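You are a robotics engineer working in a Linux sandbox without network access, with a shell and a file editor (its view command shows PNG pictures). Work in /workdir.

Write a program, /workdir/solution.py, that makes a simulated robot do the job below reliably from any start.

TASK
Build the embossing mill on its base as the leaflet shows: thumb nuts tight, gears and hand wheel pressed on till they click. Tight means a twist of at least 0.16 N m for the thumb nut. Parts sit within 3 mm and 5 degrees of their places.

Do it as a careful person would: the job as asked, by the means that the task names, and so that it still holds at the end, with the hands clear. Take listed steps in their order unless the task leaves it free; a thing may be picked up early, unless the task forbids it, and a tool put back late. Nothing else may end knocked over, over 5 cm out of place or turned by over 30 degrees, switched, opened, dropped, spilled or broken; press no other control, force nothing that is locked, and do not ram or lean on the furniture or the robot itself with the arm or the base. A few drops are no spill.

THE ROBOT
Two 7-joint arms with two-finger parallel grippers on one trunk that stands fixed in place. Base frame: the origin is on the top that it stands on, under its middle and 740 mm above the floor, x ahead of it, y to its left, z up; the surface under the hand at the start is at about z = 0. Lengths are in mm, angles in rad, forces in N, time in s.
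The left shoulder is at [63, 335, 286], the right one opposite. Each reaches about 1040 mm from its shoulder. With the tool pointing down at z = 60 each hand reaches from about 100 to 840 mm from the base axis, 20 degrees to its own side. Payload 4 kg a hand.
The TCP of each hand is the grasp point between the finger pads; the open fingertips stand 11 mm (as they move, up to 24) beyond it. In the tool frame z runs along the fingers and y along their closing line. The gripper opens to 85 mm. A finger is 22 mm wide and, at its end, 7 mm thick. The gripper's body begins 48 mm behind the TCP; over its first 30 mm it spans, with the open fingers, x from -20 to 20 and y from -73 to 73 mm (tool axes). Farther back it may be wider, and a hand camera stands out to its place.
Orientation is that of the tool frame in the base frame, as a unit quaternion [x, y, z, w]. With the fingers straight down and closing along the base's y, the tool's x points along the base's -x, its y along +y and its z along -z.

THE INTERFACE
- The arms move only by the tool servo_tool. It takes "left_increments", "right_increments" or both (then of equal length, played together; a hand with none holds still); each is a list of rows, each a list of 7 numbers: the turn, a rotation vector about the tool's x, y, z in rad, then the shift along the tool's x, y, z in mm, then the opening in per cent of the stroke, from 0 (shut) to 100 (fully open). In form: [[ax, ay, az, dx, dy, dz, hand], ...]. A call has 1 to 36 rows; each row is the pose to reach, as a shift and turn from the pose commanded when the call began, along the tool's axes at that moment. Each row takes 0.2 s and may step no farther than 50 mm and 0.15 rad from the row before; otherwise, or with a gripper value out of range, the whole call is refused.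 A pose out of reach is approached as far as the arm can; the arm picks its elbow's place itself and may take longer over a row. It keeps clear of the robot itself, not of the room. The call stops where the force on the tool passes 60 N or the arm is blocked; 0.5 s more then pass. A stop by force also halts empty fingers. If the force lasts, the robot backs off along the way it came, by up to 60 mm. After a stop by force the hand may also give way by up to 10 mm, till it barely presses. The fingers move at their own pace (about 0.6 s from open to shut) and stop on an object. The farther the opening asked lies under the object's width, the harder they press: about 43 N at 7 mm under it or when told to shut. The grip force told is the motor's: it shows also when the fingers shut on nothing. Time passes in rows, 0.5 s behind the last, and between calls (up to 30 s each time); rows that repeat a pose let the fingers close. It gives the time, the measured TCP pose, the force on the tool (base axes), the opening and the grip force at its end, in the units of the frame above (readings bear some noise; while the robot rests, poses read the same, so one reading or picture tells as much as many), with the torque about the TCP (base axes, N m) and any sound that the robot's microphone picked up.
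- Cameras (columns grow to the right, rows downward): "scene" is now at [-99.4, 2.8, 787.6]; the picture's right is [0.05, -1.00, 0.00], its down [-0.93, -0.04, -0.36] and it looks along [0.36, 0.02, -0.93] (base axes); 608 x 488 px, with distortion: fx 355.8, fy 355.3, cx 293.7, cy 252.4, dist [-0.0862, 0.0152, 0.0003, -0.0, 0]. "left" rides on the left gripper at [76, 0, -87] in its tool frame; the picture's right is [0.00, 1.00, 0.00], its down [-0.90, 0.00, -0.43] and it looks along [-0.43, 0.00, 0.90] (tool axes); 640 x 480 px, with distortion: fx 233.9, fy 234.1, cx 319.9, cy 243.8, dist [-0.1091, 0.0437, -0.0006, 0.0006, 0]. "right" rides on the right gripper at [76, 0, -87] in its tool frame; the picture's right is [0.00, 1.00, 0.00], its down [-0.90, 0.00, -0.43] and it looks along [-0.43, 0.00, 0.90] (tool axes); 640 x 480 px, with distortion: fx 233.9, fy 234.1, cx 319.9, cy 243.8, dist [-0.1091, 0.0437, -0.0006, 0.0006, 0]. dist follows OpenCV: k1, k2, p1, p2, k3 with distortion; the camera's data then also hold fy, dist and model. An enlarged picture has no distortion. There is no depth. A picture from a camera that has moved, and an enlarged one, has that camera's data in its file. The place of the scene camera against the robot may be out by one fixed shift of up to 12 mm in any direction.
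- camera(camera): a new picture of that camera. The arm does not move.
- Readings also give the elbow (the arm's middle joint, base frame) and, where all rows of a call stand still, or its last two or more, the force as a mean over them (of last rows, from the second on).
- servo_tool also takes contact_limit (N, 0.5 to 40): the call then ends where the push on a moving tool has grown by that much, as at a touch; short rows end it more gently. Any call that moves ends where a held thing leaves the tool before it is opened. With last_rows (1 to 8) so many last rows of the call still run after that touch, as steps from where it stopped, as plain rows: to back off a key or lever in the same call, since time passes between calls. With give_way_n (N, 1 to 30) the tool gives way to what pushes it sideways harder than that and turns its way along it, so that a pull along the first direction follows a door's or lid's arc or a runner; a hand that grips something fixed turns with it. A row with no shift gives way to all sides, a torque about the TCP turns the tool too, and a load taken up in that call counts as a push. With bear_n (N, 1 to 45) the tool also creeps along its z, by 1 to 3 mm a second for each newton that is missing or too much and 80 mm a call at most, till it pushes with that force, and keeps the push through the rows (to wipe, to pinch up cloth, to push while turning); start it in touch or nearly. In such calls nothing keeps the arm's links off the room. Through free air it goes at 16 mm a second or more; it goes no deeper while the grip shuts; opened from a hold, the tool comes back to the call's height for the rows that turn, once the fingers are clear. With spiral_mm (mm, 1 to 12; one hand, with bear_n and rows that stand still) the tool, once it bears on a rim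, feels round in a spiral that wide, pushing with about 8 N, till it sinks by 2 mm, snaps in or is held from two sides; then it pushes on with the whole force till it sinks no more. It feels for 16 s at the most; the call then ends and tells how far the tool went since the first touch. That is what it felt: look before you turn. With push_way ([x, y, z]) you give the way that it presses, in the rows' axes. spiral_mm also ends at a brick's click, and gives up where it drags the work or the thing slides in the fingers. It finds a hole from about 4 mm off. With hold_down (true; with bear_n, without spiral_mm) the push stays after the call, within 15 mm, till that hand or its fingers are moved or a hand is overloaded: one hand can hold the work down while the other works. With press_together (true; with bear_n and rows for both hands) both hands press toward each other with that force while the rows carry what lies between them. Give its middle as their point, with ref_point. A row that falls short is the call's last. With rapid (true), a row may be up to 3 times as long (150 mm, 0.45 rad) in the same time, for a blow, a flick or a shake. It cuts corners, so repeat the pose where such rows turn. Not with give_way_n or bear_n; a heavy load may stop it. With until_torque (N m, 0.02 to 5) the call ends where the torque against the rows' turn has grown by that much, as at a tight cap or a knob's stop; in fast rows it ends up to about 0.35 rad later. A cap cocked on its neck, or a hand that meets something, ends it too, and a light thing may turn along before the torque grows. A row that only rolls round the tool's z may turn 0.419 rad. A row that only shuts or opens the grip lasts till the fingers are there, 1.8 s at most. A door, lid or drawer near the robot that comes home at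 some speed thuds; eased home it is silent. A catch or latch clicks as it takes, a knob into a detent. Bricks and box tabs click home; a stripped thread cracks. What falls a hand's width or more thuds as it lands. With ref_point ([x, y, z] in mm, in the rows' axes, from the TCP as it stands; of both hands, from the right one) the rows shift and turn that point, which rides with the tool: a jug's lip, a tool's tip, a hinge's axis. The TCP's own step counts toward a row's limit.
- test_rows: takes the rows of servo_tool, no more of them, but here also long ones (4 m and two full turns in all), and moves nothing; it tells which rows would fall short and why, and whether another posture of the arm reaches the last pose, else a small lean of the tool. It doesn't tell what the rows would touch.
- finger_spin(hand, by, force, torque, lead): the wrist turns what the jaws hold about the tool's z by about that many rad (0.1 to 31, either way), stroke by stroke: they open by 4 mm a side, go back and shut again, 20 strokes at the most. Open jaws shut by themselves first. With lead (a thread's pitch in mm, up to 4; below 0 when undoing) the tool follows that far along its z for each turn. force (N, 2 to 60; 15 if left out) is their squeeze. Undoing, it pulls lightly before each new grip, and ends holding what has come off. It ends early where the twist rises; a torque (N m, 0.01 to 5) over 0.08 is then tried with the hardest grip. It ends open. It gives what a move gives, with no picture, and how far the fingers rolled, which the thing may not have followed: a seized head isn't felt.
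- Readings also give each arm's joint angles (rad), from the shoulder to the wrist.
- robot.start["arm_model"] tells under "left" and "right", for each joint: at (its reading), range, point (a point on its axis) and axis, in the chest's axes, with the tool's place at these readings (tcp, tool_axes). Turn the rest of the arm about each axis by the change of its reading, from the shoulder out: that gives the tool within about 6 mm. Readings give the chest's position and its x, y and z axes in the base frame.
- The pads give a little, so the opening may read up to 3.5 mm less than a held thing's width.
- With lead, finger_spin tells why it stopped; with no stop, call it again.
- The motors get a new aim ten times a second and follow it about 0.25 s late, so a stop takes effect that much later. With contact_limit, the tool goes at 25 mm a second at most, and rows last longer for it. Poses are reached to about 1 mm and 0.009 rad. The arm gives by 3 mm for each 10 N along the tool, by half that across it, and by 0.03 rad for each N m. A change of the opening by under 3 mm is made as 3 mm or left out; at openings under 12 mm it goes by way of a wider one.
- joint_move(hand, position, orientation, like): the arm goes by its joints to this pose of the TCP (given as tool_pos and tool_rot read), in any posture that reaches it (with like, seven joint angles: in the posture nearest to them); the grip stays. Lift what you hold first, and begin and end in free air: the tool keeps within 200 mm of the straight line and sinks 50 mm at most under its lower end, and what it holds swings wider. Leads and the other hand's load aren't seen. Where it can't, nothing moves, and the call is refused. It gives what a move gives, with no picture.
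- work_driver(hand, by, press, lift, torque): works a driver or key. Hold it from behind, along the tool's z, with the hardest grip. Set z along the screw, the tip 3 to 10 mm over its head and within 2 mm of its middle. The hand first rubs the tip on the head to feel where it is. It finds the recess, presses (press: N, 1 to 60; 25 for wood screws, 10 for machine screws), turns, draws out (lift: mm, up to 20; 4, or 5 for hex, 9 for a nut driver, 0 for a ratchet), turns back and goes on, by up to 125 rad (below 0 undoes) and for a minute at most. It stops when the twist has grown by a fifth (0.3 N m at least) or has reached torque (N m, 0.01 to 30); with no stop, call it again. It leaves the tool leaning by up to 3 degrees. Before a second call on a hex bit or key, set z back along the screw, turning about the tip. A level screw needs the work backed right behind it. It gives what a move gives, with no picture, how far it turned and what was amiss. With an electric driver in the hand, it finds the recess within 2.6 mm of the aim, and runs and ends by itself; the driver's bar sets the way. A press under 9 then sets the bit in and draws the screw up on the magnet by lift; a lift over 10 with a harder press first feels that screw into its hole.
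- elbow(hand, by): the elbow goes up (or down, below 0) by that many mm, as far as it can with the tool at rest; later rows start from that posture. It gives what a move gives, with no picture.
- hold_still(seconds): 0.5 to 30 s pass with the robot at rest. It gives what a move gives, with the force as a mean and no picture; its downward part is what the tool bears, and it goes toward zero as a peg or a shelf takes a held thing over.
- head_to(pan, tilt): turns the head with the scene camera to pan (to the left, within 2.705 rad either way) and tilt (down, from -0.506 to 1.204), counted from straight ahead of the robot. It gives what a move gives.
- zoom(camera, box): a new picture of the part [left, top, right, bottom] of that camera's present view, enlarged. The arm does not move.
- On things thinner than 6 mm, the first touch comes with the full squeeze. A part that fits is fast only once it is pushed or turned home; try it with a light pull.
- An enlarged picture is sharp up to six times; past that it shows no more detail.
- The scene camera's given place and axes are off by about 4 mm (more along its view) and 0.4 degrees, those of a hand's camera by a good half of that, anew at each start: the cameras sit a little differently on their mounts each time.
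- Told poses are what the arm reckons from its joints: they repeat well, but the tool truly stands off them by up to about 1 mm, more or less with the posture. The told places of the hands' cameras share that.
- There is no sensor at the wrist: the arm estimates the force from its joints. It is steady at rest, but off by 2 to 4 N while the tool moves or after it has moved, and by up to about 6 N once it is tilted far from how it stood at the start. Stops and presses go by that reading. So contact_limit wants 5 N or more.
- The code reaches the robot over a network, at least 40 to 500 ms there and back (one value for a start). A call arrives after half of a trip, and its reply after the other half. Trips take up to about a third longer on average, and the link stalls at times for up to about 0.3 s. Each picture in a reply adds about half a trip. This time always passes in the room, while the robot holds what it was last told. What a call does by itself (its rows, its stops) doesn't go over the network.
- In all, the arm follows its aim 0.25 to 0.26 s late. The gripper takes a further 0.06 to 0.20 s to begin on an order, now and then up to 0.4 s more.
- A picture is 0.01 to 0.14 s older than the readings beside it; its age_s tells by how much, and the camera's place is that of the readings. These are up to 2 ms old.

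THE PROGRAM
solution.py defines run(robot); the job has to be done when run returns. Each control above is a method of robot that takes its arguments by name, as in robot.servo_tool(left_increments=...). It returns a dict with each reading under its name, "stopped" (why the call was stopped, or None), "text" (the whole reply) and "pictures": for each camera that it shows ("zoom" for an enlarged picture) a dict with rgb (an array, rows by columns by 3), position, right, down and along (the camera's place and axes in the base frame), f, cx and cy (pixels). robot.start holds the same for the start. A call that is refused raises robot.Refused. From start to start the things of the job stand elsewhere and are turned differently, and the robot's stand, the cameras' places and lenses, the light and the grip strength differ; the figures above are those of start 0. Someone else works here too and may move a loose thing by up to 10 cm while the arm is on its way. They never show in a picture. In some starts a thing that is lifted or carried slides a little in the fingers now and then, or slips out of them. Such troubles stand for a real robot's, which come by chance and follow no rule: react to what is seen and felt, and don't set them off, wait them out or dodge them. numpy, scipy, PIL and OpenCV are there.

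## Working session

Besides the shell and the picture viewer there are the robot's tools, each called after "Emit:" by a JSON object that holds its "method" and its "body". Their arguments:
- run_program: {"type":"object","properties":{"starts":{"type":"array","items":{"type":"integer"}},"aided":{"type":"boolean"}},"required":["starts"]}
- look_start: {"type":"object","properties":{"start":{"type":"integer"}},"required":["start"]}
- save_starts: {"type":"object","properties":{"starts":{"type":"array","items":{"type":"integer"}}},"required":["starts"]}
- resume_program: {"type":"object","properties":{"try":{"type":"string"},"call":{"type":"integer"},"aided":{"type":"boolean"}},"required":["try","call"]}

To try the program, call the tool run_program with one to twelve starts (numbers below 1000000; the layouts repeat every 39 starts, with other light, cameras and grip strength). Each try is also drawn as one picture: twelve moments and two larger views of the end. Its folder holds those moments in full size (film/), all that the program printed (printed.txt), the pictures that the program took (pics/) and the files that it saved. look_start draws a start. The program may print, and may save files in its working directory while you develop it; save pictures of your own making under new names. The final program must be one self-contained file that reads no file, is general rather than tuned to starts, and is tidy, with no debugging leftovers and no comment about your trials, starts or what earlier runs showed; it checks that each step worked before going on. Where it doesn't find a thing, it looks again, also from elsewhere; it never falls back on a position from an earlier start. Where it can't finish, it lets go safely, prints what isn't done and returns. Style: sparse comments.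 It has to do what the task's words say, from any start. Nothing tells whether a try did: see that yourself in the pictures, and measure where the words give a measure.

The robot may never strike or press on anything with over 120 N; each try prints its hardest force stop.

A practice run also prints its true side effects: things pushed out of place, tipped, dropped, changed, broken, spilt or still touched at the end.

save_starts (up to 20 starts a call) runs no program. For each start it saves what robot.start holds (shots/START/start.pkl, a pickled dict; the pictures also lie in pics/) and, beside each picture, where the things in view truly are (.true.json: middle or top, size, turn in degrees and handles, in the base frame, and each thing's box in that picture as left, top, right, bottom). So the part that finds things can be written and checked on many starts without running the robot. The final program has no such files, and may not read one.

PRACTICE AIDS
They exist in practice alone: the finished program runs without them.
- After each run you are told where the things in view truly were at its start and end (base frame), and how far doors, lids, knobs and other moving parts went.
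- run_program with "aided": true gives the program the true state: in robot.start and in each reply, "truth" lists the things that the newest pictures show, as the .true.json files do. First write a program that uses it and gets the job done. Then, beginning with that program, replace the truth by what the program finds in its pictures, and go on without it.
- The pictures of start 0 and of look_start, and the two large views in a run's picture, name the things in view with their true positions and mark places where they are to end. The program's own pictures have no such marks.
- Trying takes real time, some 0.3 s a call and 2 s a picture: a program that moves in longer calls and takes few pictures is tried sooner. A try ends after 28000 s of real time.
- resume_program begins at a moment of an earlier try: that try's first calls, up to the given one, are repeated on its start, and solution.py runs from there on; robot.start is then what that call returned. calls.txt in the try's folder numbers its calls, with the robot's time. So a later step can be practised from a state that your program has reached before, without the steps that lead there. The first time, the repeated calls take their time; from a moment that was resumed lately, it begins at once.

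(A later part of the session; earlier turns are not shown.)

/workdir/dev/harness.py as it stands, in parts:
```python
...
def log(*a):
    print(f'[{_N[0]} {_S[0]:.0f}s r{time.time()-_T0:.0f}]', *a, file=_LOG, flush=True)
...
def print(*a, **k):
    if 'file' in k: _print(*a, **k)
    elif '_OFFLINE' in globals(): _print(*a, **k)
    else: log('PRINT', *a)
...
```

Emit:
{"method": "run_program", "body": {"starts": [0,1,2,4,5,6,7,9,10,11,17,30]}}

```text
start 0: the program ran to its end; ended at 3977 s after 614 calls; force stops 0; side effects: none; picture: runs/027_start0/film.png
truly, at the start (base frame, mm): side cheek middle [375.0, -274.0, 20.0], turned -43.0 degrees; side cheek middle [155.0, 246.0, 20.0], turned 115.0 degrees; white bearing middle [68.0, -146.0, 20.0], turned 89.0 degrees; white bearing middle [-133.0, 101.0, 20.0], turned 152.0 degrees; black bearing middle [47.0, 138.0, 9.0], turned -31.0 degrees; black bearing middle [-68.0, -124.0, 9.0], turned -124.0 degrees; pressure pad middle [133.0, -14.0, 4.0], turned 80.0 degrees; pressure pad middle [-77.0, 157.0, 4.0], turned 51.0 degrees; feed table middle [244.0, 367.0, 28.0], turned 92.0 degrees; feed table middle [241.0, 96.0, 28.0], turned 118.0 degrees; plain roller middle [387.0, -80.0, 22.0], turned -121.0 degrees; patterned roller middle [422.0, -17.0, 22.0], turned -122.0 degrees; top bridge middle [553.0, -221.0, 16.0], turned 42.0 degrees; thumb nut middle [285.0, -370.0, 9.0], turned 45.0 degrees; thumb nut middle [167.0, -171.0, 9.0], turned 89.0 degrees; thumb nut middle [233.0, -258.0, 9.0], turned -68.0 degrees
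truly, at the end (base frame, mm): side cheek middle [324.0, -186.0, 34.0], turned -45.0 degrees; side cheek middle [225.0, -86.0, 34.0], turned 135.0 degrees; white bearing middle [224.0, -86.0, 74.0], turned 135.0 degrees; white bearing middle [324.0, -186.0, 74.0], turned 135.0 degrees; black bearing middle [225.0, -86.0, 103.0], turned -45.0 degrees; pressure pad middle [225.0, -86.0, 116.0], turned 135.0 degrees; feed table middle [240.0, -171.0, 42.0], turned 135.0 degrees; feed table middle [309.0, -100.0, 42.0], turned 135.0 degrees; plain roller middle [284.0, -146.0, 54.0], turned -135.0 degrees; patterned roller middle [279.0, -141.0, 93.0], turned -135.0 degrees; top bridge middle [274.0, -137.0, 135.0], turned -45.0 degrees; thumb nut middle [285.0, -370.0, 9.0], turned 45.0 degrees; thumb nut middle [167.0, -171.0, 9.0], turned 89.0 degrees; thumb nut middle [246.0, -65.0, 137.0], turned -63.0 degrees; thumb nut middle [204.0, -107.0, 137.0], turned 16.0 degrees; blue gear middle [633.0, -386.0, 6.0], turned 129.0 degrees
EXC le "solution.py", line 1792, in fit
    raise Hopeless(f'the {kind.name} could not be fitted')
<run_path>.Hopeless: the thumb nut could not be fitted
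 1798837240.1662884 1798844148.6284096

start 1: the program ran to its end; ended at 2388 s after 518 calls; force stops 0; side effects: none; picture: runs/027_start1/film.png
truly, at the start (base frame, mm): side cheek middle [401.0, 342.0, 20.0], turned 137.0 degrees; side cheek middle [454.0, 460.0, 20.0], turned -28.0 degrees; white bearing middle [295.0, 595.0, 20.0], turned 116.0 degrees; white bearing middle [362.0, 451.0, 20.0], turned 90.0 degrees; black bearing middle [206.0, 206.0, 9.0], turned 156.0 degrees; black bearing middle [566.0, 452.0, 9.0], turned 140.0 degrees; pressure pad middle [246.0, 362.0, 4.0], turned 9.0 degrees; pressure pad middle [156.0, 466.0, 4.0], turned 93.0 degrees; feed table middle [490.0, 330.0, 28.0], turned -89.0 degrees; feed table middle [565.0, 573.0, 28.0], turned 122.0 degrees; plain roller middle [416.0, 124.0, 22.0], turned 178.0 degrees; patterned roller middle [488.0, 125.0, 22.0], turned 177.0 degrees; top bridge middle [410.0, -250.0, 16.0], turned 110.0 degrees; thumb nut middle [261.0, 241.0, 9.0], turned -91.0 degrees; thumb nut middle [227.0, -9.0, 9.0], turned 135.0 degrees; thumb nut middle [424.0, -48.0, 9.0], turned -177.0 degrees
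truly, at the end (base frame, mm): 
EXC le "solution.py", line 1792, in fit
    raise Hopeless(f'the {kind.name} could not be fitted')
<run_path>.Hopeless: the thumb nut could not be fitted
 1798837246.8857884 1798843120.6807408

start 2: the program ran to its end; ended at 1450 s after 403 calls; force stops 0; side effects: none; picture: runs/027_start2/film.png
truly, at the start (base frame, mm): side cheek middle [448.0, 270.0, 20.0], turned -179.0 degrees; side cheek middle [267.0, -37.0, 20.0], turned 106.0 degrees; white bearing middle [193.0, 248.0, 20.0], turned -45.0 degrees; white bearing middle [100.0, 140.0, 20.0], turned -43.0 degrees; black bearing middle [114.0, 30.0, 9.0], turned 2.0 degrees; black bearing middle [224.0, 39.0, 9.0], turned -56.0 degrees; pressure pad middle [304.0, 238.0, 4.0], turned 68.0 degrees; pressure pad middle [223.0, 144.0, 4.0], turned -51.0 degrees; feed table middle [500.0, 50.0, 28.0], turned -89.0 degrees; feed table middle [390.0, -2.0, 28.0], turned 179.0 degrees; plain roller middle [415.0, -223.0, 22.0], turned -166.0 degrees; patterned roller middle [485.0, -203.0, 22.0], turned -167.0 degrees; top bridge middle [555.0, -558.0, 16.0], turned 135.0 degrees; thumb nut middle [243.0, -307.0, 9.0], turned -1.0 degrees; thumb nut middle [264.0, -360.0, 9.0], turned -170.0 degrees; thumb nut middle [326.0, -352.0, 9.0], turned 17.0 degrees
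truly, at the end (base frame, mm): side cheek middle [298.0, -260.0, 34.0], turned -90.0 degrees; side cheek middle [298.0, -119.0, 34.0], turned 90.0 degrees; white bearing middle [298.0, -260.0, 74.0], turned -90.0 degrees; white bearing middle [298.0, -119.0, 74.0], turned -90.0 degrees; black bearing middle [298.0, -260.0, 103.0], turned -90.0 degrees; black bearing middle [298.0, -120.0, 103.0], turned -90.0 degrees; pressure pad middle [299.0, -120.0, 115.0], turned 90.0 degrees; pressure pad middle [298.0, -260.0, 115.0], turned -90.0 degrees; feed table middle [248.0, -190.0, 42.0], turned 90.0 degrees; feed table middle [349.0, -190.0, 42.0], turned 90.0 degrees; plain roller middle [298.0, -203.0, 54.0], turned 180.0 degrees; patterned roller middle [298.0, -194.0, 93.0], turned 180.0 degrees; top bridge middle [298.0, -190.0, 135.0], turned 90.0 degrees; thumb nut middle [268.0, -260.0, 137.0], turned 13.0 degrees; thumb nut middle [268.0, -120.0, 137.0], turned -166.0 degrees; thumb nut middle [333.0, -139.0, 140.0], turned 71.0 degrees
DONE 1798837213.7486458 1798840136.8676524

start 4: the program ran to its end; ended at 1485 s after 380 calls; force stops 0; side effects: none; picture: runs/027_start4/film.png
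truly, at the start (base frame, mm): side cheek middle [290.0, 300.0, 20.0], turned -158.0 degrees; side cheek middle [408.0, 500.0, 20.0], turned -50.0 degrees; white bearing middle [41.0, 155.0, 20.0], turned 81.0 degrees; white bearing middle [397.0, 437.0, 20.0], turned 88.0 degrees; black bearing middle [553.0, 434.0, 9.0], turned -18.0 degrees; black bearing middle [200.0, 384.0, 9.0], turned 60.0 degrees; pressure pad middle [433.0, 366.0, 4.0], turned 63.0 degrees; pressure pad middle [134.0, 219.0, 4.0], turned -61.0 degrees; feed table middle [492.0, 182.0, 28.0], turned -83.0 degrees; feed table middle [312.0, 162.0, 28.0], turned -90.0 degrees; plain roller middle [425.0, 1.0, 22.0], turned -179.0 degrees; patterned roller middle [497.0, 5.0, 22.0], turned 179.0 degrees; top bridge middle [493.0, -342.0, 16.0], turned -7.0 degrees; thumb nut middle [476.0, -148.0, 9.0], turned -82.0 degrees; thumb nut middle [478.0, -448.0, 9.0], turned 120.0 degrees; thumb nut middle [365.0, -167.0, 9.0], turned 175.0 degrees
truly, at the end (base frame, mm): side cheek middle [298.0, -60.0, 34.0], turned -90.0 degrees; side cheek middle [298.0, 81.0, 34.0], turned -90.0 degrees; white bearing middle [299.0, -60.0, 74.0], turned 90.0 degrees; white bearing middle [298.0, 81.0, 74.0], turned 90.0 degrees; black bearing middle [298.0, 81.0, 103.0], turned -90.0 degrees; black bearing middle [299.0, -59.0, 103.0], turned -90.0 degrees; pressure pad middle [298.0, -60.0, 115.0], turned 89.0 degrees; pressure pad middle [299.0, 80.0, 115.0], turned -91.0 degrees; feed table middle [348.0, 10.0, 42.0], turned -90.0 degrees; feed table middle [247.0, 10.0, 42.0], turned -90.0 degrees; plain roller middle [298.0, -3.0, 54.0], turned -179.0 degrees; patterned roller middle [298.0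, 6.0, 93.0], turned -179.0 degrees; top bridge middle [298.0, 10.0, 135.0], turned 90.0 degrees; thumb nut middle [328.0, 80.0, 137.0], turned -82.0 degrees; thumb nut middle [268.0, 80.0, 137.0], turned 118.0 degrees; thumb nut middle [328.0, -60.0, 137.0], turned 163.0 degrees
DONE 1798837183.975219 1798839729.3818061

start 5: the program ran to its end; ended at 1497 s after 380 calls; force stops 0; side effects: none; picture: runs/027_start5/film.png
truly, at the start (base frame, mm): side cheek middle [156.0, 52.0, 20.0], turned 3.0 degrees; side cheek middle [98.0, 198.0, 20.0], turned 22.0 degrees; white bearing middle [133.0, -70.0, 20.0], turned -9.0 degrees; white bearing middle [380.0, 298.0, 20.0], turned 78.0 degrees; black bearing middle [564.0, 339.0, 9.0], turned -76.0 degrees; black bearing middle [206.0, 151.0, 9.0], turned -34.0 degrees; pressure pad middle [214.0, 298.0, 4.0], turned -125.0 degrees; pressure pad middle [491.0, 175.0, 4.0], turned 58.0 degrees; feed table middle [326.0, 419.0, 28.0], turned 139.0 degrees; feed table middle [366.0, 190.0, 28.0], turned -14.0 degrees; plain roller middle [359.0, -114.0, 22.0], turned 179.0 degrees; patterned roller middle [431.0, -113.0, 22.0], turned 177.0 degrees; top bridge middle [453.0, -445.0, 16.0], turned 102.0 degrees; thumb nut middle [376.0, -255.0, 9.0], turned 78.0 degrees; thumb nut middle [223.0, -262.0, 9.0], turned 90.0 degrees; thumb nut middle [353.0, -493.0, 9.0], turned 140.0 degrees
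truly, at the end (base frame, mm): side cheek middle [247.0, 31.0, 34.0], turned 90.0 degrees; side cheek middle [249.0, -110.0, 34.0], turned 90.0 degrees; white bearing middle [249.0, -110.0, 74.0], turned -89.0 degrees; white bearing middle [247.0, 30.0, 74.0], turned 90.0 degrees; black bearing middle [247.0, 31.0, 103.0], turned -90.0 degrees; black bearing middle [249.0, -110.0, 103.0], turned -89.0 degrees; pressure pad middle [247.0, 30.0, 115.0], turned -90.0 degrees; pressure pad middle [249.0, -110.0, 115.0], turned 91.0 degrees; feed table middle [298.0, -41.0, 42.0], turned 90.0 degrees; feed table middle [198.0, -40.0, 42.0], turned -90.0 degrees; plain roller middle [248.0, -53.0, 54.0], turned -179.0 degrees; patterned roller middle [248.0, -44.0, 93.0], turned -179.0 degrees; top bridge middle [248.0, -41.0, 135.0], turned 90.0 degrees; thumb nut middle [218.0, -110.0, 137.0], turned 79.0 degrees; thumb nut middle [218.0, 30.0, 137.0], turned 94.0 degrees; thumb nut middle [278.0, -110.0, 137.0], turned 140.0 degrees
DONE 1798837207.8578966 1798839757.3239715

start 6: the program ran to its end; ended at 2608 s after 609 calls; force stops 0; side effects: none; picture: runs/027_start6/film.png
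truly, at the start (base frame, mm): side cheek middle [166.0, -199.0, 20.0], turned 118.0 degrees; side cheek middle [610.0, 118.0, 20.0], turned 175.0 degrees; white bearing middle [95.0, -34.0, 20.0], turned -13.0 degrees; white bearing middle [205.0, -2.0, 20.0], turned 71.0 degrees; black bearing middle [158.0, 146.0, 9.0], turned -160.0 degrees; black bearing middle [433.0, 76.0, 9.0], turned -70.0 degrees; pressure pad middle [523.0, 111.0, 4.0], turned 27.0 degrees; pressure pad middle [327.0, 15.0, 4.0], turned -5.0 degrees; feed table middle [510.0, -22.0, 28.0], turned -88.0 degrees; feed table middle [553.0, 247.0, 28.0], turned -162.0 degrees; plain roller middle [437.0, -205.0, 22.0], turned -175.0 degrees; patterned roller middle [509.0, -196.0, 22.0], turned -177.0 degrees; top bridge middle [496.0, -603.0, 16.0], turned 2.0 degrees; thumb nut middle [465.0, -407.0, 9.0], turned -117.0 degrees; thumb nut middle [316.0, -464.0, 9.0], turned 79.0 degrees; thumb nut middle [448.0, -354.0, 9.0], turned -138.0 degrees
truly, at the end (base frame, mm): side cheek middle [298.0, -119.0, 34.0], turned 90.0 degrees; side cheek middle [299.0, -260.0, 34.0], turned 91.0 degrees; white bearing middle [299.0, -260.0, 74.0], turned 90.0 degrees; white bearing middle [298.0, -119.0, 74.0], turned 90.0 degrees; black bearing middle [299.0, -260.0, 103.0], turned 90.0 degrees; black bearing middle [298.0, -119.0, 103.0], turned -90.0 degrees; pressure pad middle [298.0, -119.0, 115.0], turned 90.0 degrees; pressure pad middle [299.0, -260.0, 115.0], turned -90.0 degrees; feed table middle [348.0, -190.0, 42.0], turned -90.0 degrees; feed table middle [248.0, -190.0, 42.0], turned 90.0 degrees; plain roller middle [298.0, -203.0, 54.0], turned -179.0 degrees; patterned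 roller middle [298.0, -194.0, 93.0], turned -180.0 degrees; top bridge middle [298.0, -189.0, 135.0], turned 90.0 degrees; thumb nut middle [328.0, -120.0, 137.0], turned -114.0 degrees; thumb nut middle [268.0, -120.0, 137.0], turned 80.0 degrees; thumb nut middle [328.0, -260.0, 137.0], turned -136.0 degrees
DONE 1798837207.3385477 1798841591.7577639

start 7: the program ran to its end; ended at 1641 s after 410 calls; force stops 0; side effects: none; picture: runs/027_start7/film.png
truly, at the start (base frame, mm): side cheek middle [117.0, 52.0, 20.0], turned 82.0 degrees; side cheek middle [86.0, -131.0, 20.0], turned 39.0 degrees; white bearing middle [167.0, 226.0, 20.0], turned -6.0 degrees; white bearing middle [387.0, 134.0, 20.0], turned -87.0 degrees; black bearing middle [197.0, -83.0, 9.0], turned 108.0 degrees; black bearing middle [336.0, 6.0, 9.0], turned -44.0 degrees; pressure pad middle [546.0, 99.0, 4.0], turned 104.0 degrees; pressure pad middle [417.0, 42.0, 4.0], turned 151.0 degrees; feed table middle [400.0, 256.0, 28.0], turned 125.0 degrees; feed table middle [594.0, 198.0, 28.0], turned -103.0 degrees; plain roller middle [421.0, -178.0, 22.0], turned -163.0 degrees; patterned roller middle [489.0, -153.0, 22.0], turned -164.0 degrees; top bridge middle [475.0, -439.0, 16.0], turned -93.0 degrees; thumb nut middle [391.0, -639.0, 9.0], turned 7.0 degrees; thumb nut middle [179.0, -257.0, 9.0], turned -171.0 degrees; thumb nut middle [295.0, -487.0, 9.0], turned -147.0 degrees
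truly, at the end (base frame, mm): side cheek middle [298.0, -260.0, 34.0], turned 90.0 degrees; side cheek middle [298.0, -119.0, 34.0], turned 90.0 degrees; white bearing middle [298.0, -260.0, 74.0], turned 90.0 degrees; white bearing middle [298.0, -119.0, 74.0], turned -90.0 degrees; black bearing middle [298.0, -119.0, 103.0], turned 90.0 degrees; black bearing middle [298.0, -260.0, 103.0], turned -90.0 degrees; pressure pad middle [298.0, -119.0, 115.0], turned 90.0 degrees; pressure pad middle [298.0, -260.0, 115.0], turned 90.0 degrees; feed table middle [349.0, -189.0, 42.0], turned 90.0 degrees; feed table middle [247.0, -190.0, 42.0], turned -90.0 degrees; plain roller middle [298.0, -203.0, 54.0], turned 180.0 degrees; patterned roller middle [298.0, -194.0, 93.0], turned -179.0 degrees; top bridge middle [298.0, -190.0, 135.0], turned -90.0 degrees; thumb nut middle [328.0, -260.0, 137.0], turned 7.0 degrees; thumb nut middle [328.0, -120.0, 137.0], turned -167.0 degrees; thumb nut middle [268.0, -120.0, 137.0], turned -146.0 degrees
DONE 1798837181.5101802 1798840517.2754252

start 9: the program ran to its end; ended at 1586 s after 390 calls; force stops 0; side effects: none; picture: runs/027_start9/film.png
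truly, at the start (base frame, mm): side cheek middle [208.0, 72.0, 20.0], turned -86.0 degrees; side cheek middle [174.0, -9.0, 20.0], turned -23.0 degrees; white bearing middle [401.0, 123.0, 20.0], turned -80.0 degrees; white bearing middle [269.0, 222.0, 20.0], turned -76.0 degrees; black bearing middle [417.0, 432.0, 9.0], turned -98.0 degrees; black bearing middle [397.0, 358.0, 9.0], turned -122.0 degrees; pressure pad middle [452.0, 68.0, 4.0], turned -87.0 degrees; pressure pad middle [225.0, 281.0, 4.0], turned -102.0 degrees; feed table middle [644.0, 229.0, 28.0], turned 90.0 degrees; feed table middle [403.0, 242.0, 28.0], turned 119.0 degrees; plain roller middle [437.0, -104.0, 22.0], turned -175.0 degrees; patterned roller middle [509.0, -95.0, 22.0], turned -177.0 degrees; top bridge middle [165.0, -560.0, 16.0], turned 0.0 degrees; thumb nut middle [342.0, -334.0, 9.0], turned 35.0 degrees; thumb nut middle [284.0, -360.0, 9.0], turned -177.0 degrees; thumb nut middle [512.0, -495.0, 9.0], turned -155.0 degrees
truly, at the end (base frame, mm): side cheek middle [298.0, -160.0, 34.0], turned -90.0 degrees; side cheek middle [298.0, -19.0, 34.0], turned -90.0 degrees; white bearing middle [298.0, -19.0, 74.0], turned -90.0 degrees; white bearing middle [298.0, -160.0, 74.0], turned -90.0 degrees; black bearing middle [298.0, -160.0, 103.0], turned -90.0 degrees; black bearing middle [298.0, -19.0, 103.0], turned -90.0 degrees; pressure pad middle [299.0, -19.0, 115.0], turned -90.0 degrees; pressure pad middle [298.0, -159.0, 115.0], turned -90.0 degrees; feed table middle [348.0, -90.0, 42.0], turned 90.0 degrees; feed table middle [248.0, -90.0, 42.0], turned 90.0 degrees; plain roller middle [298.0, -103.0, 54.0], turned -179.0 degrees; patterned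 roller middle [298.0, -94.0, 93.0], turned -179.0 degrees; top bridge middle [298.0, -89.0, 135.0], turned 90.0 degrees; thumb nut middle [268.0, -20.0, 137.0], turned 21.0 degrees; thumb nut middle [328.0, -20.0, 137.0], turned -178.0 degrees; thumb nut middle [328.0, -160.0, 137.0], turned -150.0 degrees
DONE 1798837183.087569 1798839937.283974

start 10: the program ran to its end; ended at 3674 s after 592 calls; force stops 0; side effects: none; picture: runs/027_start10/film.png
truly, at the start (base frame, mm): side cheek middle [245.0, -62.0, 20.0], turned 20.0 degrees; side cheek middle [427.0, 595.0, 20.0], turned -98.0 degrees; white bearing middle [195.0, 544.0, 20.0], turned -94.0 degrees; white bearing middle [171.0, 216.0, 20.0], turned 97.0 degrees; black bearing middle [252.0, 296.0, 9.0], turned -31.0 degrees; black bearing middle [361.0, 280.0, 9.0], turned 48.0 degrees; pressure pad middle [226.0, 404.0, 4.0], turned 65.0 degrees; pressure pad middle [349.0, 421.0, 4.0], turned 135.0 degrees; feed table middle [488.0, 318.0, 28.0], turned -86.0 degrees; feed table middle [601.0, 450.0, 28.0], turned -38.0 degrees; plain roller middle [415.0, 76.0, 22.0], turned -164.0 degrees; patterned roller middle [484.0, 98.0, 22.0], turned -166.0 degrees; top bridge middle [429.0, -223.0, 16.0], turned -122.0 degrees; thumb nut middle [93.0, -233.0, 9.0], turned -144.0 degrees; thumb nut middle [146.0, 111.0, 9.0], turned -58.0 degrees; thumb nut middle [514.0, -32.0, 9.0], turned -146.0 degrees
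truly, at the end (base frame, mm): side cheek middle [298.0, 40.0, 34.0], turned 90.0 degrees; side cheek middle [298.0, 181.0, 34.0], turned -90.0 degrees; white bearing middle [298.0, 40.0, 74.0], turned -90.0 degrees; white bearing middle [298.0, 180.0, 74.0], turned 90.0 degrees; black bearing middle [298.0, 40.0, 103.0], turned -90.0 degrees; black bearing middle [298.0, 180.0, 103.0], turned 90.0 degrees; pressure pad middle [297.0, 180.0, 115.0], turned 91.0 degrees; pressure pad middle [298.0, 39.0, 115.0], turned 90.0 degrees; feed table middle [248.0, 110.0, 42.0], turned -90.0 degrees; feed table middle [348.0, 110.0, 42.0], turned -90.0 degrees; plain roller middle [298.0, 96.0, 54.0], turned 180.0 degrees; patterned roller middle [298.0, 104.0, 93.0], turned -180.0 degrees; top bridge middle [297.0, 110.0, 135.0], turned -90.0 degrees; thumb nut middle [93.0, -233.0, 9.0], turned -144.0 degrees; thumb nut middle [334.0, -225.0, 9.0], turned -97.0 degrees; thumb nut middle [268.0, 180.0, 137.0], turned -142.0 degrees
EXC le "solution.py", line 1792, in fit
    raise Hopeless(f'the {kind.name} could not be fitted')
<run_path>.Hopeless: the thumb nut could not be fitted
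 1798837243.8077645 1798844898.0454707

start 11: the program ran to its end; ended at 578 s after 271 calls; force stops 0; side effects: none; picture: runs/027_start11/film.png
truly, at the start (base frame, mm): side cheek middle [440.0, 223.0, 20.0], turned 88.0 degrees; side cheek middle [329.0, 270.0, 20.0], turned -57.0 degrees; white bearing middle [159.0, 215.0, 20.0], turned -44.0 degrees; white bearing middle [540.0, 506.0, 20.0], turned 72.0 degrees; black bearing middle [225.0, -20.0, 9.0], turned 110.0 degrees; black bearing middle [188.0, 504.0, 9.0], turned 111.0 degrees; pressure pad middle [277.0, 491.0, 4.0], turned -1.0 degrees; pressure pad middle [370.0, 401.0, 4.0], turned -164.0 degrees; feed table middle [472.0, 339.0, 28.0], turned -92.0 degrees; feed table middle [642.0, 433.0, 28.0], turned -3.0 degrees; plain roller middle [420.0, 84.0, 22.0], turned 179.0 degrees; patterned roller middle [492.0, 86.0, 22.0], turned 177.0 degrees; top bridge middle [443.0, -171.0, 16.0], turned -59.0 degrees; thumb nut middle [295.0, -82.0, 9.0], turned -112.0 degrees; thumb nut middle [184.0, -182.0, 9.0], turned 76.0 degrees; thumb nut middle [323.0, -7.0, 9.0], turned 72.0 degrees
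truly, at the end (base frame, mm): side cheek middle [299.0, 40.0, 34.0], turned 90.0 degrees; side cheek middle [427.0, -376.0, 42.0], turned 0.0 degrees; white bearing middle [159.0, 215.0, 20.0], turned -44.0 degrees; white bearing middle [540.0, 506.0, 20.0], turned 72.0 degrees; black bearing middle [225.0, -20.0, 9.0], turned 110.0 degrees; black bearing middle [188.0, 504.0, 9.0], turned 111.0 degrees; pressure pad middle [277.0, 491.0, 4.0], turned -1.0 degrees; pressure pad middle [370.0, 401.0, 4.0], turned -164.0 degrees; feed table middle [248.0, 110.0, 42.0], turned -90.0 degrees; feed table middle [348.0, 111.0, 42.0], turned -90.0 degrees; plain roller middle [420.0, 84.0, 22.0], turned 179.0 degrees; patterned roller middle [492.0, 86.0, 22.0], turned 177.0 degrees; top bridge middle [443.0, -171.0, 16.0], turned -59.0 degrees; thumb nut middle [295.0, -82.0, 9.0], turned -112.0 degrees; thumb nut middle [184.0, -182.0, 9.0], turned 76.0 degrees; thumb nut middle [323.0, -7.0, 9.0], turned 72.0 degrees
EXC e "solution.py", line 1792, in fit
    raise Hopeless(f'the {kind.name} could not be fitted')
<run_path>.Hopeless: the side cheek could not be fitted
 1798837241.027994 1798838415.5692754

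start 17: the program ran to its end; ended at 1284 s after 318 calls; force stops 0; side effects: none; picture: runs/027_start17/film.png
truly, at the start (base frame, mm): side cheek middle [197.0, -59.0, 20.0], turned 6.0 degrees; side cheek middle [149.0, 90.0, 20.0], turned -100.0 degrees; white bearing middle [188.0, 453.0, 20.0], turned 83.0 degrees; white bearing middle [412.0, 471.0, 20.0], turned 25.0 degrees; black bearing middle [315.0, 201.0, 9.0], turned 28.0 degrees; black bearing middle [385.0, 168.0, 9.0], turned -2.0 degrees; pressure pad middle [292.0, 342.0, 4.0], turned -51.0 degrees; pressure pad middle [238.0, 182.0, 4.0], turned 166.0 degrees; feed table middle [553.0, 436.0, 28.0], turned 24.0 degrees; feed table middle [408.0, 352.0, 28.0], turned 6.0 degrees; plain roller middle [432.0, 1.0, 22.0], turned -173.0 degrees; patterned roller middle [504.0, 13.0, 22.0], turned -174.0 degrees; top bridge middle [527.0, -367.0, 16.0], turned 40.0 degrees; thumb nut middle [198.0, -161.0, 9.0], turned 80.0 degrees; thumb nut middle [380.0, -264.0, 9.0], turned -35.0 degrees; thumb nut middle [307.0, -155.0, 9.0], turned -67.0 degrees
truly, at the end (base frame, mm): side cheek middle [298.0, -59.0, 34.0], turned 90.0 degrees; side cheek middle [298.0, 80.0, 34.0], turned -90.0 degrees; white bearing middle [299.0, -60.0, 74.0], turned 89.0 degrees; white bearing middle [298.0, 80.0, 74.0], turned 90.0 degrees; black bearing middle [298.0, -60.0, 103.0], turned 90.0 degrees; black bearing middle [298.0, 81.0, 103.0], turned 90.0 degrees; pressure pad middle [299.0, 81.0, 116.0], turned -90.0 degrees; pressure pad middle [297.0, -60.0, 115.0], turned 90.0 degrees; feed table middle [348.0, 11.0, 42.0], turned -90.0 degrees; feed table middle [248.0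, 10.0, 42.0], turned -90.0 degrees; plain roller middle [298.0, -4.0, 54.0], turned -180.0 degrees; patterned roller middle [298.0, 4.0, 93.0], turned -180.0 degrees; top bridge middle [297.0, 10.0, 135.0], turned 90.0 degrees; thumb nut middle [328.0, 80.0, 137.0], turned 80.0 degrees; thumb nut middle [268.0, -60.0, 137.0], turned -10.0 degrees; thumb nut middle [328.0, -60.0, 137.0], turned -53.0 degrees
EXC ile "solution.py", line 1706, in approach
    raise Hopeless(f'no hand can take the {kind.name}')
<run_path>.Hopeless: no hand can take the thumb nut
 1798837211.293325 1798840107.8388684

start 30: the program ran to its end; ended at 492 s after 177 calls; force stops 0; side effects: none; picture: runs/027_start30/film.png
truly, at the start (base frame, mm): side cheek middle [291.0, -80.0, 20.0], turned -84.0 degrees; side cheek middle [288.0, 233.0, 20.0], turned 154.0 degrees; white bearing middle [357.0, 127.0, 20.0], turned -89.0 degrees; white bearing middle [100.0, 185.0, 20.0], turned -154.0 degrees; black bearing middle [173.0, -180.0, 9.0], turned -13.0 degrees; black bearing middle [351.0, 7.0, 9.0], turned 98.0 degrees; pressure pad middle [246.0, 56.0, 4.0], turned 1.0 degrees; pressure pad middle [452.0, 184.0, 4.0], turned 145.0 degrees; feed table middle [464.0, 62.0, 28.0], turned -78.0 degrees; feed table middle [652.0, 143.0, 28.0], turned 78.0 degrees; plain roller middle [430.0, -201.0, 22.0], turned -179.0 degrees; patterned roller middle [502.0, -197.0, 22.0], turned 179.0 degrees; top bridge middle [436.0, -463.0, 16.0], turned 1.0 degrees; thumb nut middle [193.0, -459.0, 9.0], turned 30.0 degrees; thumb nut middle [303.0, -504.0, 9.0], turned -82.0 degrees; thumb nut middle [253.0, -314.0, 9.0], turned 1.0 degrees
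truly, at the end (base frame, mm): side cheek middle [298.0, -260.0, 34.0], turned -90.0 degrees; side cheek middle [298.0, -120.0, 34.0], turned 90.0 degrees; white bearing middle [298.0, -120.0, 74.0], turned -90.0 degrees; white bearing middle [298.0, -261.0, 74.0], turned 90.0 degrees; black bearing middle [173.0, -180.0, 9.0], turned -13.0 degrees; black bearing middle [298.0, -119.0, 103.0], turned 90.0 degrees; pressure pad middle [246.0, 56.0, 4.0], turned 1.0 degrees; pressure pad middle [452.0, 184.0, 4.0], turned 145.0 degrees; feed table middle [349.0, -190.0, 42.0], turned -90.0 degrees; feed table middle [248.0, -189.0, 42.0], turned 89.0 degrees; plain roller middle [298.0, -204.0, 54.0], turned -180.0 degrees; patterned roller middle [298.0, -197.0, 93.0], turned -180.0 degrees; top bridge middle [436.0, -463.0, 16.0], turned 1.0 degrees; thumb nut middle [193.0, -459.0, 9.0], turned 30.0 degrees; thumb nut middle [303.0, -504.0, 9.0], turned -82.0 degrees; thumb nut middle [253.0, -314.0, 9.0], turned 1.0 degrees
EXC "solution.py", line 1706, in approach
    raise Hopeless(f'no hand can take the {kind.name}')
<run_path>.Hopeless: no hand can take the black bearing
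 1798837179.2877514 1798838384.7053149
```

```bash
cd /workdir; awk 'NR%20==1' /tmp/mon.txt
cat > dev/s <<'EOF'
#!/usr/bin/env python3
# per-step summary: dev/s RUN [width]
import sys,glob,re
W=int(sys.argv[2]) if len(sys.argv)>2 else 400
for d in sorted(glob.glob('/workdir/runs/'+sys.argv[1]+('' if '_' in sys.argv[1] else '*'))):
    print('##',d.split('/')[-1]); cur=[]; name=''
    def flush():
        if cur: print(' ',(name+': '+' '.join(cur))[:W])
    for l in open(d+'/log.txt'):
        m=re.match(r'\[(\d+) (\d+)s r(\d+)\] (.*)',l)
        if not m:
            if re.match(r'\S*(Error|Hopeless|Trouble)',l): cur.append('!!'+l.strip()[-70:])
            continue
        n,t=m[1],m[4]
        if t.startswith('====='): flush(); cur=[]; name=f'{t[6:14]}@{n}'
        elif t.startswith('PRINT'): cur.append(f'[{n} '+re.sub(r'the |; trying.*|feed table |side cheek |thumb nut |\w+ bearing |pressure pad ','',t[6:])[:40]+']')
        elif 'RELOCATE' in t and (not cur or cur[-1]!='RELOC'): cur.append('RELOC')
        elif t.startswith('sight_load'):
            v=[float(x) for x in re.findall(r'-?\d+\.\d*',t)]
            if v[0]<0.55 or max(abs(v[1]),abs(v[3]),abs(v[5]))>4: cur.append(f'SL{n}({v[0]} {v[1]:.0f},{v[3]:.0f},{v[5]:.0f}d)')
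        elif t.startswith('offset'):
            v=[float(x) for x in re.findall(r'-?\d+\.\d*',t)]
            if v[0]<0.5 or max(abs(v[1]),abs(v[2]),abs(v[3]+.8),abs(v[4])/1.5,abs(v[5])/1.5)>1.8: cur.append(f'OFF{n}{v[:6]}')
        elif 'spiral_mm' in t: cur.append('sp')
        elif t.startswith('RESULT False'): cur.append('FALSE')
        elif 'thud' in t and 'HEARD' in t: cur.append(f'thud{n}')
    flush()
EOF
chmod +x dev/s; dev/s 027 330
```

```text
20:59 289 0.45 1.09 0.91 1/125 6690 2
21:09 1711 9.02 6.63 3.92 3/188 6985 50
21:19 1739 1.74 4.64 4.60 5/188 7167 50
21:29 1520 1.69 1.65 2.96 2/179 7375 42
21:39 1569 5.50 4.03 3.40 6/177 7556 42
21:49 977 3.07 3.38 3.41 5/153 7787 23
21:59 862 2.32 2.43 2.87 3/148 7994 18
22:09 851 2.66 2.68 2.75 3/146 8176 18
22:19 718 2.07 2.30 2.54 3/142 8371 14
22:29 708 2.18 2.14 2.34 4/140 8552 14
22:39 571 1.76 2.08 2.23 3/139 8735 11
22:49 561 1.19 1.36 1.75 3/137 8928 10
22:59 423 0.66 0.95 1.38 2/133 9122 6
23:09 324 0.27 0.57 0.97 2/127 9304 3
## 027_start0
  3 side c@56: sp
  4 side c@72: RELOC
  7 white @130: [130 left arm has no free way] [136 fingers did not close on white bearing]
  12 press@222: sp OFF239[0.84, 0.75, -2.55, 0.68, -1.25, -0.32]
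  13 top b@239: sp
  16 thumb@293: RELOC [314 cannot be approached] RELOC [334 cannot be approached] RELOC [354 cannot be approached] RELOC [374 cannot be approached] RELOC [394 cannot be approached] RELOC [414 cannot be approached] RELOC [434 cannot be approached] RELOC [454 cannot be approached] RELOC [474 cannot be approached] RELOC [494 cannot b
## 027_start1
  2 feed t@42: SL48(0.3 0,0,0d) [48 is not where fingers expected it] [60 left fingers]
  5 plain @109: SL116(0.45 -1,-1,0d)
  6 white @124: sp
  10 black@183: sp
  12 press@215: sp
  16 thumb@290: [297 left fingers]
  17 thumb@326: RELOC [345 left fingers] RELOC SL380(0.43 -3,6,8d) SL382(0.62 3,-5,-8d) RELOC SL404(0.45 -5,7,8d) SL406(0.61 4,-6,-7d) RELOC SL416(0.48 -3,4,2d) RELOC SL488(0.52 0,-2,-0d) RELOC SL512(0.44 -5,6,7d) SL514(0.47 -1,2,-0d) !!<run_path>.Hopeless: the thumb nut could not be fitted
## 027_start10
  6 white @101: [107 fingers did not close on white bearing] [112 right hand has no room] [112 right hand has no room] sp
  10 black@182: sp
  11 press@199: [207 left fingers]
  12 press@228: sp
  13 top b@244: [251 top bridge left fingers] [263 top bridge left fingers] sp
  15 thumb@301: SL308(0.45 5,-7,2d) SL310(0.49 5,-5,6d) [310 has slid too far in fingers] SL311(0.79 -10,12,-8d) thud312 [312 left fingers] thud327 [327 left fingers] RELOC [352 cannot be approached] RELOC [372 cannot be approached] RELOC [392 cannot be approached] RELOC [412 cannot be approached] RELOC [432 cannot be approached] 
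## 027_start11
  2 feed t@43: [43 left hand has no room] SL52(0.71 -4,2,-1d)
  4 side c@73: [80 left fingers] RELOC [104 right hand has no room] RELOC [176 left fingers] RELOC [202 right hand has no room] RELOC [221 right hand has no room] RELOC !!<run_path>.Hopeless: the side cheek could not be fitted
## 027_start17
  1 feed t@28: SL36(0.71 1,4,-0d)
  2 feed t@42: sp
  3 side c@57: sp
  4 side c@73: sp
  5 plain @89: SL96(0.41 1,-0,-2d)
  6 white @104: sp
  7 white @119: sp
  8 patter@143: SL150(0.49 4,-3,-2d)
  9 black @158: sp
  10 black@173: sp
  12 press@204: sp
  13 top b@219: sp OFF234[0.76, 0.49, 2.03, -1.09, -0.06, -0.44]
  14 thumb@234: [241 left fingers]
  15 thumb@265: sp
  16 thumb@285: SL292(0.4 6,-7,5d) [292 has slid too far in fingers]
  17 thumb@315: RELOC [315 left hand has no room] RELOC [315 left hand has no room] RELOC [316 right hand has no room] RELOC [316 right hand has no room] RELOC [316 right hand has no room] RELOC [316 right hand has no room] RELOC [316 right hand has no room] RELOC [316 right hand has no room] RELOC [316 right hand has no room] REL
## 027_start2
  2 feed t@42: [47 something is in way of fingers at feed t] sp
  6 white @118: sp
  7 white @134: sp
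  8 patter@149: SL156(0.59 0,-5,1d)
  9 black @164: sp
  10 black@179: sp
  11 press@195: sp
  12 press@210: sp OFF225[0.91, 0.31, -1.87, 0.42, 0.18, -0.53]
  15 thumb@258: SL264(0.42 -4,7,-0d) SL266(0.48 -2,3,1d) OFF281[0.35, -0.37, -0.17, 0.57, 0.09, -0.33] FALSE
  16 thumb@281: RELOC
  17 thumb@311: RELOC
  18 yello@344: OFF358[0.95, -0.26, -0.73, 1.13, 0.07, -0.31] FALSE
  19 blue @358: OFF380[0.88, 0.62, -0.31, 1.27, -0.23, 0.13]
  20 hand @380: sp OFF402[0.8, 2.08, -0.94, -1.44, 0.07, -0.02]
## 027_start30
  3 side c@57: sp
  4 side c@73: RELOC
  5 plain @100: SL109(0.54 0,-0,-0d)
  6 white @115: sp
  8 patter@145: SL152(0.51 0,-0,1d)
  9 black @160: sp
  10 black@175: !!<run_path>.Hopeless: no hand can take the black bearing
## 027_start4
  1 feed t@28: sp
  2 feed t@44: SL50(0.7 6,1,-0d)
  4 side c@73: sp
  7 white @120: sp
  10 black@166: SL172(0.58 -1,-5,2d) [172 has slid too far in fingers] sp
  12 press@208: sp
  13 top b@224: sp
  16 thumb@275: sp
  18 yello@313: SL320(0.52 3,-2,4d) OFF336[0.92, 0.19, -0.24, -3.07, 0.21, 0.08]
  20 hand @357: OFF379[0.76, -0.04, -0.17, -3.89, 0.18, -0.14]
## 027_start5
  3 side c@56: sp
  4 side c@72: sp
  5 plain @89: OFF103[0.7, -0.53, 0.41, -2.82, 1.29, 0.0]
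  6 white @103: sp
  7 white @118: sp
  10 black@163: sp
  11 press@179: sp OFF195[0.9, -1.82, -1.89, 0.52, 0.2, -0.04]
  12 press@195: sp
  13 top b@210: sp sp OFF227[0.81, -2.64, -1.01, -0.67, -0.23, 0.69]
  15 thumb@245: sp
  17 thumb@285: RELOC SL291(0.48 5,-6,-1d) SL293(0.74 -4,6,1d) sp
  18 yello@318: OFF339[0.48, -0.03, 0.32, -0.24, -0.12, 0.04]
  19 blue @339: SL348(0.42 0,-3,1d)
  20 hand @360: [379 right arm fell short: stopped in row 2 (] FALSE
## 027_start6
  1 feed t@28: sp
  2 feed t@43: SL49(0.82 7,-0,-0d)
  3 side c@57: sp
  4 side c@73: [80 left fingers] RELOC SL113(0.82 3,0,6d)
  5 plain @120: [213 plain roller cannot be approached] OFF255[0.68, 0.26, 1.38, -3.15, 0.8, -0.01]
  6 white @255: sp
  7 white @271: [278 left hand has no room] [291 left hand has no room] [304 left hand has no room] RELOC
  8 patter@336: SL343(0.57 3,-5,-1d)
  9 black @351: [358 left fingers]
  10 black@378: sp
  11 press@394: sp
  13 top b@425: sp OFF440[0.52, -1.42, 1.83, -1.16, 0.56, 0.62]
  14 thumb@440: sp
  15 thumb@460: sp
  16 thumb@480: sp
  18 yello@519: OFF550[0.49, -0.53, 0.73, -0.43, 0.52, 0.48]
  19 blue @550: RELOC
  20 hand @586: OFF607[0.75, 0.52, -0.12, -3.54, 0.14, 0.26]
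## 027_start7
  3 side c@58: sp
  4 side c@74: sp
  5 plain @90: OFF138[0.44, -0.14, 0.12, 8.16, -1.41, -0.01]
  6 white @138: sp
  7 white @153: SL162(0.38 0,0,0d) sp OFF170[0.49, -0.93, 1.91, 13.65, -1.07, -0.18]
  8 patter@170: sp sp
  9 black @188: sp
  10 black@205: sp
  13 top b@251: sp
  14 thumb@267: sp OFF287[0.9, -0.09, 2.28, -0.16, -1.05, -0.54]
  15 thumb@287: sp
  18 yello@345: SL353(0.52 2,-2,3d) sp OFF366[0.25, 0.07, -0.21, 0.33, 0.33, 0.11]
  19 blue @366: sp OFF388[0.26, 0.22, -0.26, -0.17, 0.33, -0.12]
  20 hand @388: OFF409[0.73, 1.51, -0.72, -4.07, -0.06, -0.47]
## 027_start9
  5 plain @87: OFF101[0.68, 0.73, 1.57, -3.24, 1.29, -0.0]
  7 white @116: sp
  9 black @146: sp
  10 black@161: sp
  12 press@191: SL198(0.59 6,-8,3d) SL200(0.9 -5,7,-4d)
  17 thumb@291: RELOC SL297(0.47 -7,7,-9d)
  18 yello@321: OFF342[0.46, 0.56, 0.24, 0.08, 0.16, 0.4]
  19 blue @342: sp
```

View /workdir/runs/027_start4/film.png

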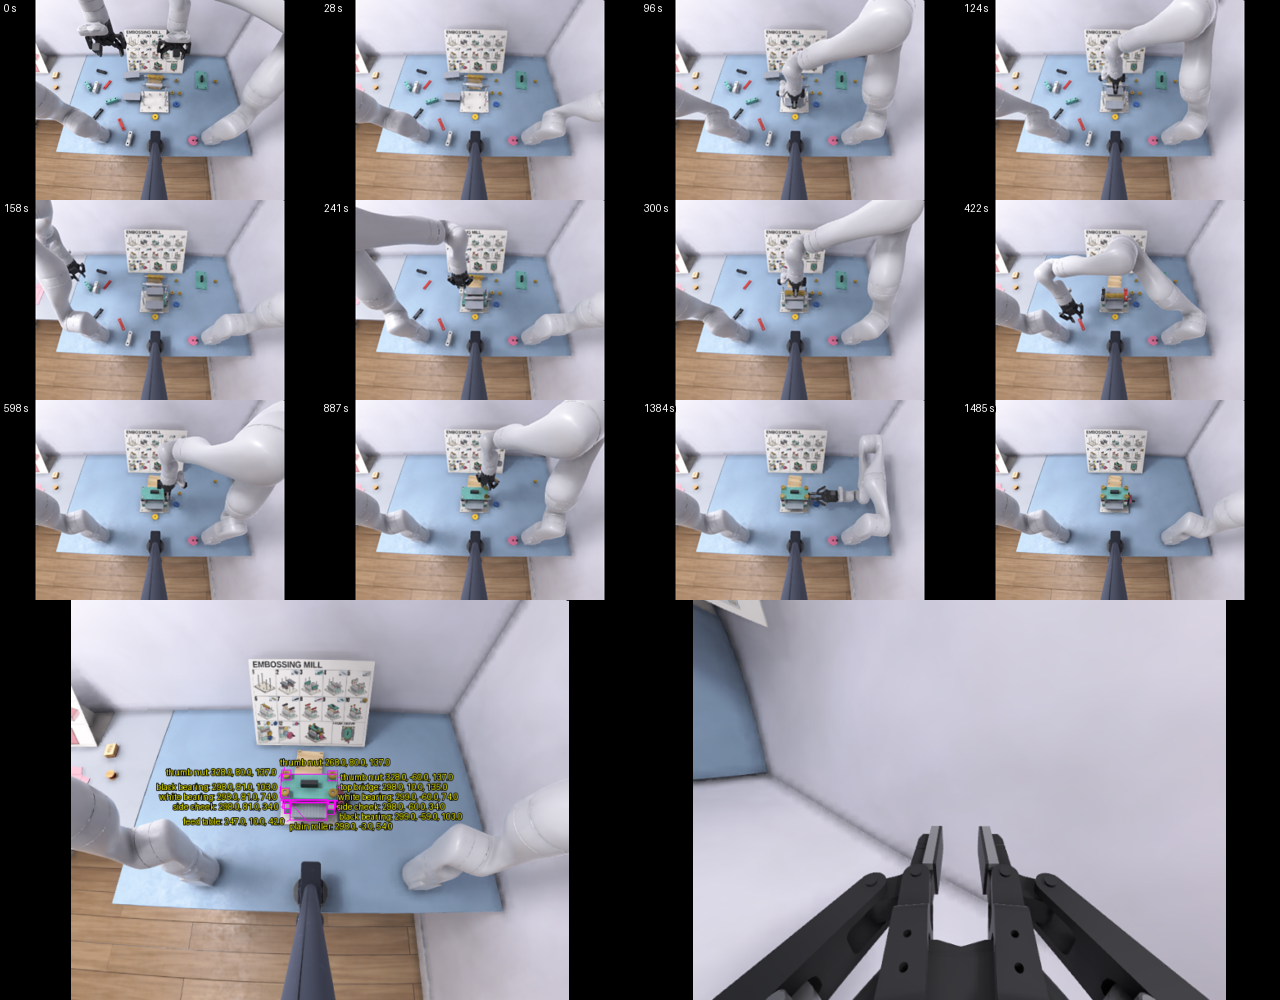

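```bash
cd /workdir; ls runs/027_start4 | grep -v "^z\|ck$"; cat runs/027_start4/printed.txt; dev/l 027_start4 10000 230 | sed -n '/20 hand/,$p' | grep -v "choose\|update"
```

```text
calls.txt
film
film.png
log.txt
pics
printed.txt
solution.py
DONE 1798837183.975219 1798839729.3818061
[357 1433s r2399] ===== 20 hand wheel
[358 1445s r2424] sv right 36 {} [37.8, -201.5, 106.0] gap 72.5 F [0.0, 1.0, 0.2] err [-0.6 14.2 -1.4 -0.1 -0.1 0.1] 
[359 1449s r2427] sv right 14 {} [39.3, -225.1, 109.7] gap 72.5 F [0.8, -0.8, 0.5] err [-1.3 14.3 -0.7 -0.2 -0.4 -0.2] 
[361 1453s r2439] sv right 4 {} [39.4, -223.1, 45.4] gap 72.5 F [0.2, -1.9, -0.8] err [-0.8 14.1 -1. -0.2 -0.2 -0.2] 
[362 1454s r2440] sv right 1 {'cl': 9} [38.9, -223.0, 24.7] gap 72.5 F [0.1, 0.3, 0.0] err [-1.2 14.1 -0.8 -0.2 0.1 -0.1] 
[363 1455s r2442] sv right 1 {'cl': 40} [39.1, -222.8, 24.6] gap 54.0 F [-0.2, -0.3, -0.4] err [-1. 14.3 -0.9 -0.2 -0.3 -0.1] 
[364 1455s r2443] sight_load 0.84 moved [-0.19 -0.52 0.28] [ 0.32 -0.08 0.17] at [ 0.52 -0.56 4.79]
[365 1464s r2465] sv right 34 {} [300.1, -146.0, 55.0] gap 54.0 F [-0.3, 1.5, -1.7] err [-0.8 13.4 -0.3 -0.3 -0.2 -0.1] 
[366 1464s r2466] sight_load 0.83 moved [-0.41 0.32 0.88] [-0.14 0.04 -0.14] at [ 0.11 -0.24 5.67]
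[367 1464s r2468] sight_seat (([ 1.24, 0.12, 0.32, 0.02, -0.07, -0.03]), 'part', ([-1.32, -1.59, 35.69, -0.12, 0.07, 0.06])) (1.8s)
[368 1466s r2471] sv right 3 {} [301.6, -133.6, 57.1] gap 54.0 F [-0.2, 1.2, -1.6] err [-0.5 13.1 0.2 0.1 -0.2 -0.2] 
[369 1468s r2483] sv right 7 {'cl': 8} [301.1, -110.2, 56.3] gap 54.0 F [0.4, 0.6, -0.8] err [-0.7 13.2 -0. -0. -0.3 -0.1] 
[369 1468s r2483] advance (True, (0, 5, 4, 8), 'part', ([-0.25, -0.27, -0.11, -0.12, 0.07, 0.06])) (11.1s)
[370 1469s r2490] sv right 1 {'cl': 40} [301.1, -110.4, 56.2] gap 60.7 F [0.3, 0.5, -0.4] err [-0.7 13. -0.1 0. -0.4 -0.1] 
[371 1470s r2491] sv right 2 {} [301.4, -145.9, 56.2] gap 60.7 F [-0.2, 3.2, -1.3] err [-0.5 13.6 -0.1 0. -0.3 -0.2] 
[372 1471s r2493] sv right 2 {} [302.5, -164.3, 56.3] gap 60.7 F [-1.4, 0.5, -0.7] err [-3. 16.4 -0.1 0.1 -0.2 0.5] 
[373 1472s r2495] sv right 1 {'cl': 40} [303.1, -165.0, 56.3] gap 24.1 F [-1.2, 0.5, -0.6] err [-2.4 15.7 -0.1 0.1 -0.1 0.6] 
[374 1474s r2498] sv right 7 {'cl': 7} [307.0, -133.4, 55.9] gap 24.1 F [0.1, 0.9, -1.4] err [-0.7 13.4 -0.3 -0.2 -0.3 -0.4] 
[375 1475s r2509] sv right 3 {'bear_n': 24, 'push_way': ([ 0.59, -0.02, 0.8 ])} [307.2, -125.9, 55.8] gap 24.4 F [-1.9, -20.3, 0.9] err [ 0. 0. 0. 0. 0. -0.] 
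[375 1475s r2509] text:  hardest press of base, trunk or arm so far: 42 N
[375 1475s r2509] pressed 7.5 moment [ 0.41 -0.09 0.62]
[376 1476s r2525] sv right 3 {'bear_n': 35, 'push_way': ([ 0.6 , -0.02, 0.8 ])} [307.3, -124.7, 56.1] gap 24.8 F [-4.6, -35.0, 2.1] err [ 0. 0. 0. -0. 0. 0.] HEARD snap
[376 1476s r2525] text:  heard: snap | hardest press of base, trunk or arm so far: 42 N
[376 1476s r2525] pressed 1.2 moment [ 0.46 -0.06 0.84]
[377 1477s r2535] sv right 2 {} [306.2, -152.5, 56.4] gap 24.1 F [0.1, 0.8, -0.9] err [-1.2 14.6 0.3 0.3 -0. -0.6] 
[378 1479s r2537] sv right 2 {'cl': 20} [305.4, -164.7, 55.4] gap 24.1 F [-0.5, 1.1, -1.1] err [-3.3 17. -0.5 0.6 -0. -0.1] 
[379 1479s r2538] offset ('hand wheel', 0.76, ([-0.04, -0.17, -3.89, 0.18, -0.14, 0.1 ])) (1.3s)
[379 1479s r2538] RESULT True
[379 1479s r2538] CKPT p20 call 379
[380 1485s r2545] sv right 26 {} [526.4, -328.4, 796.5] gap 24.1 F [2.6, -1.7, 1.6] err [-2.9 9.1 -0.4 0.4 -0. -0.7] 
[380 1485s r2545] DONE
```

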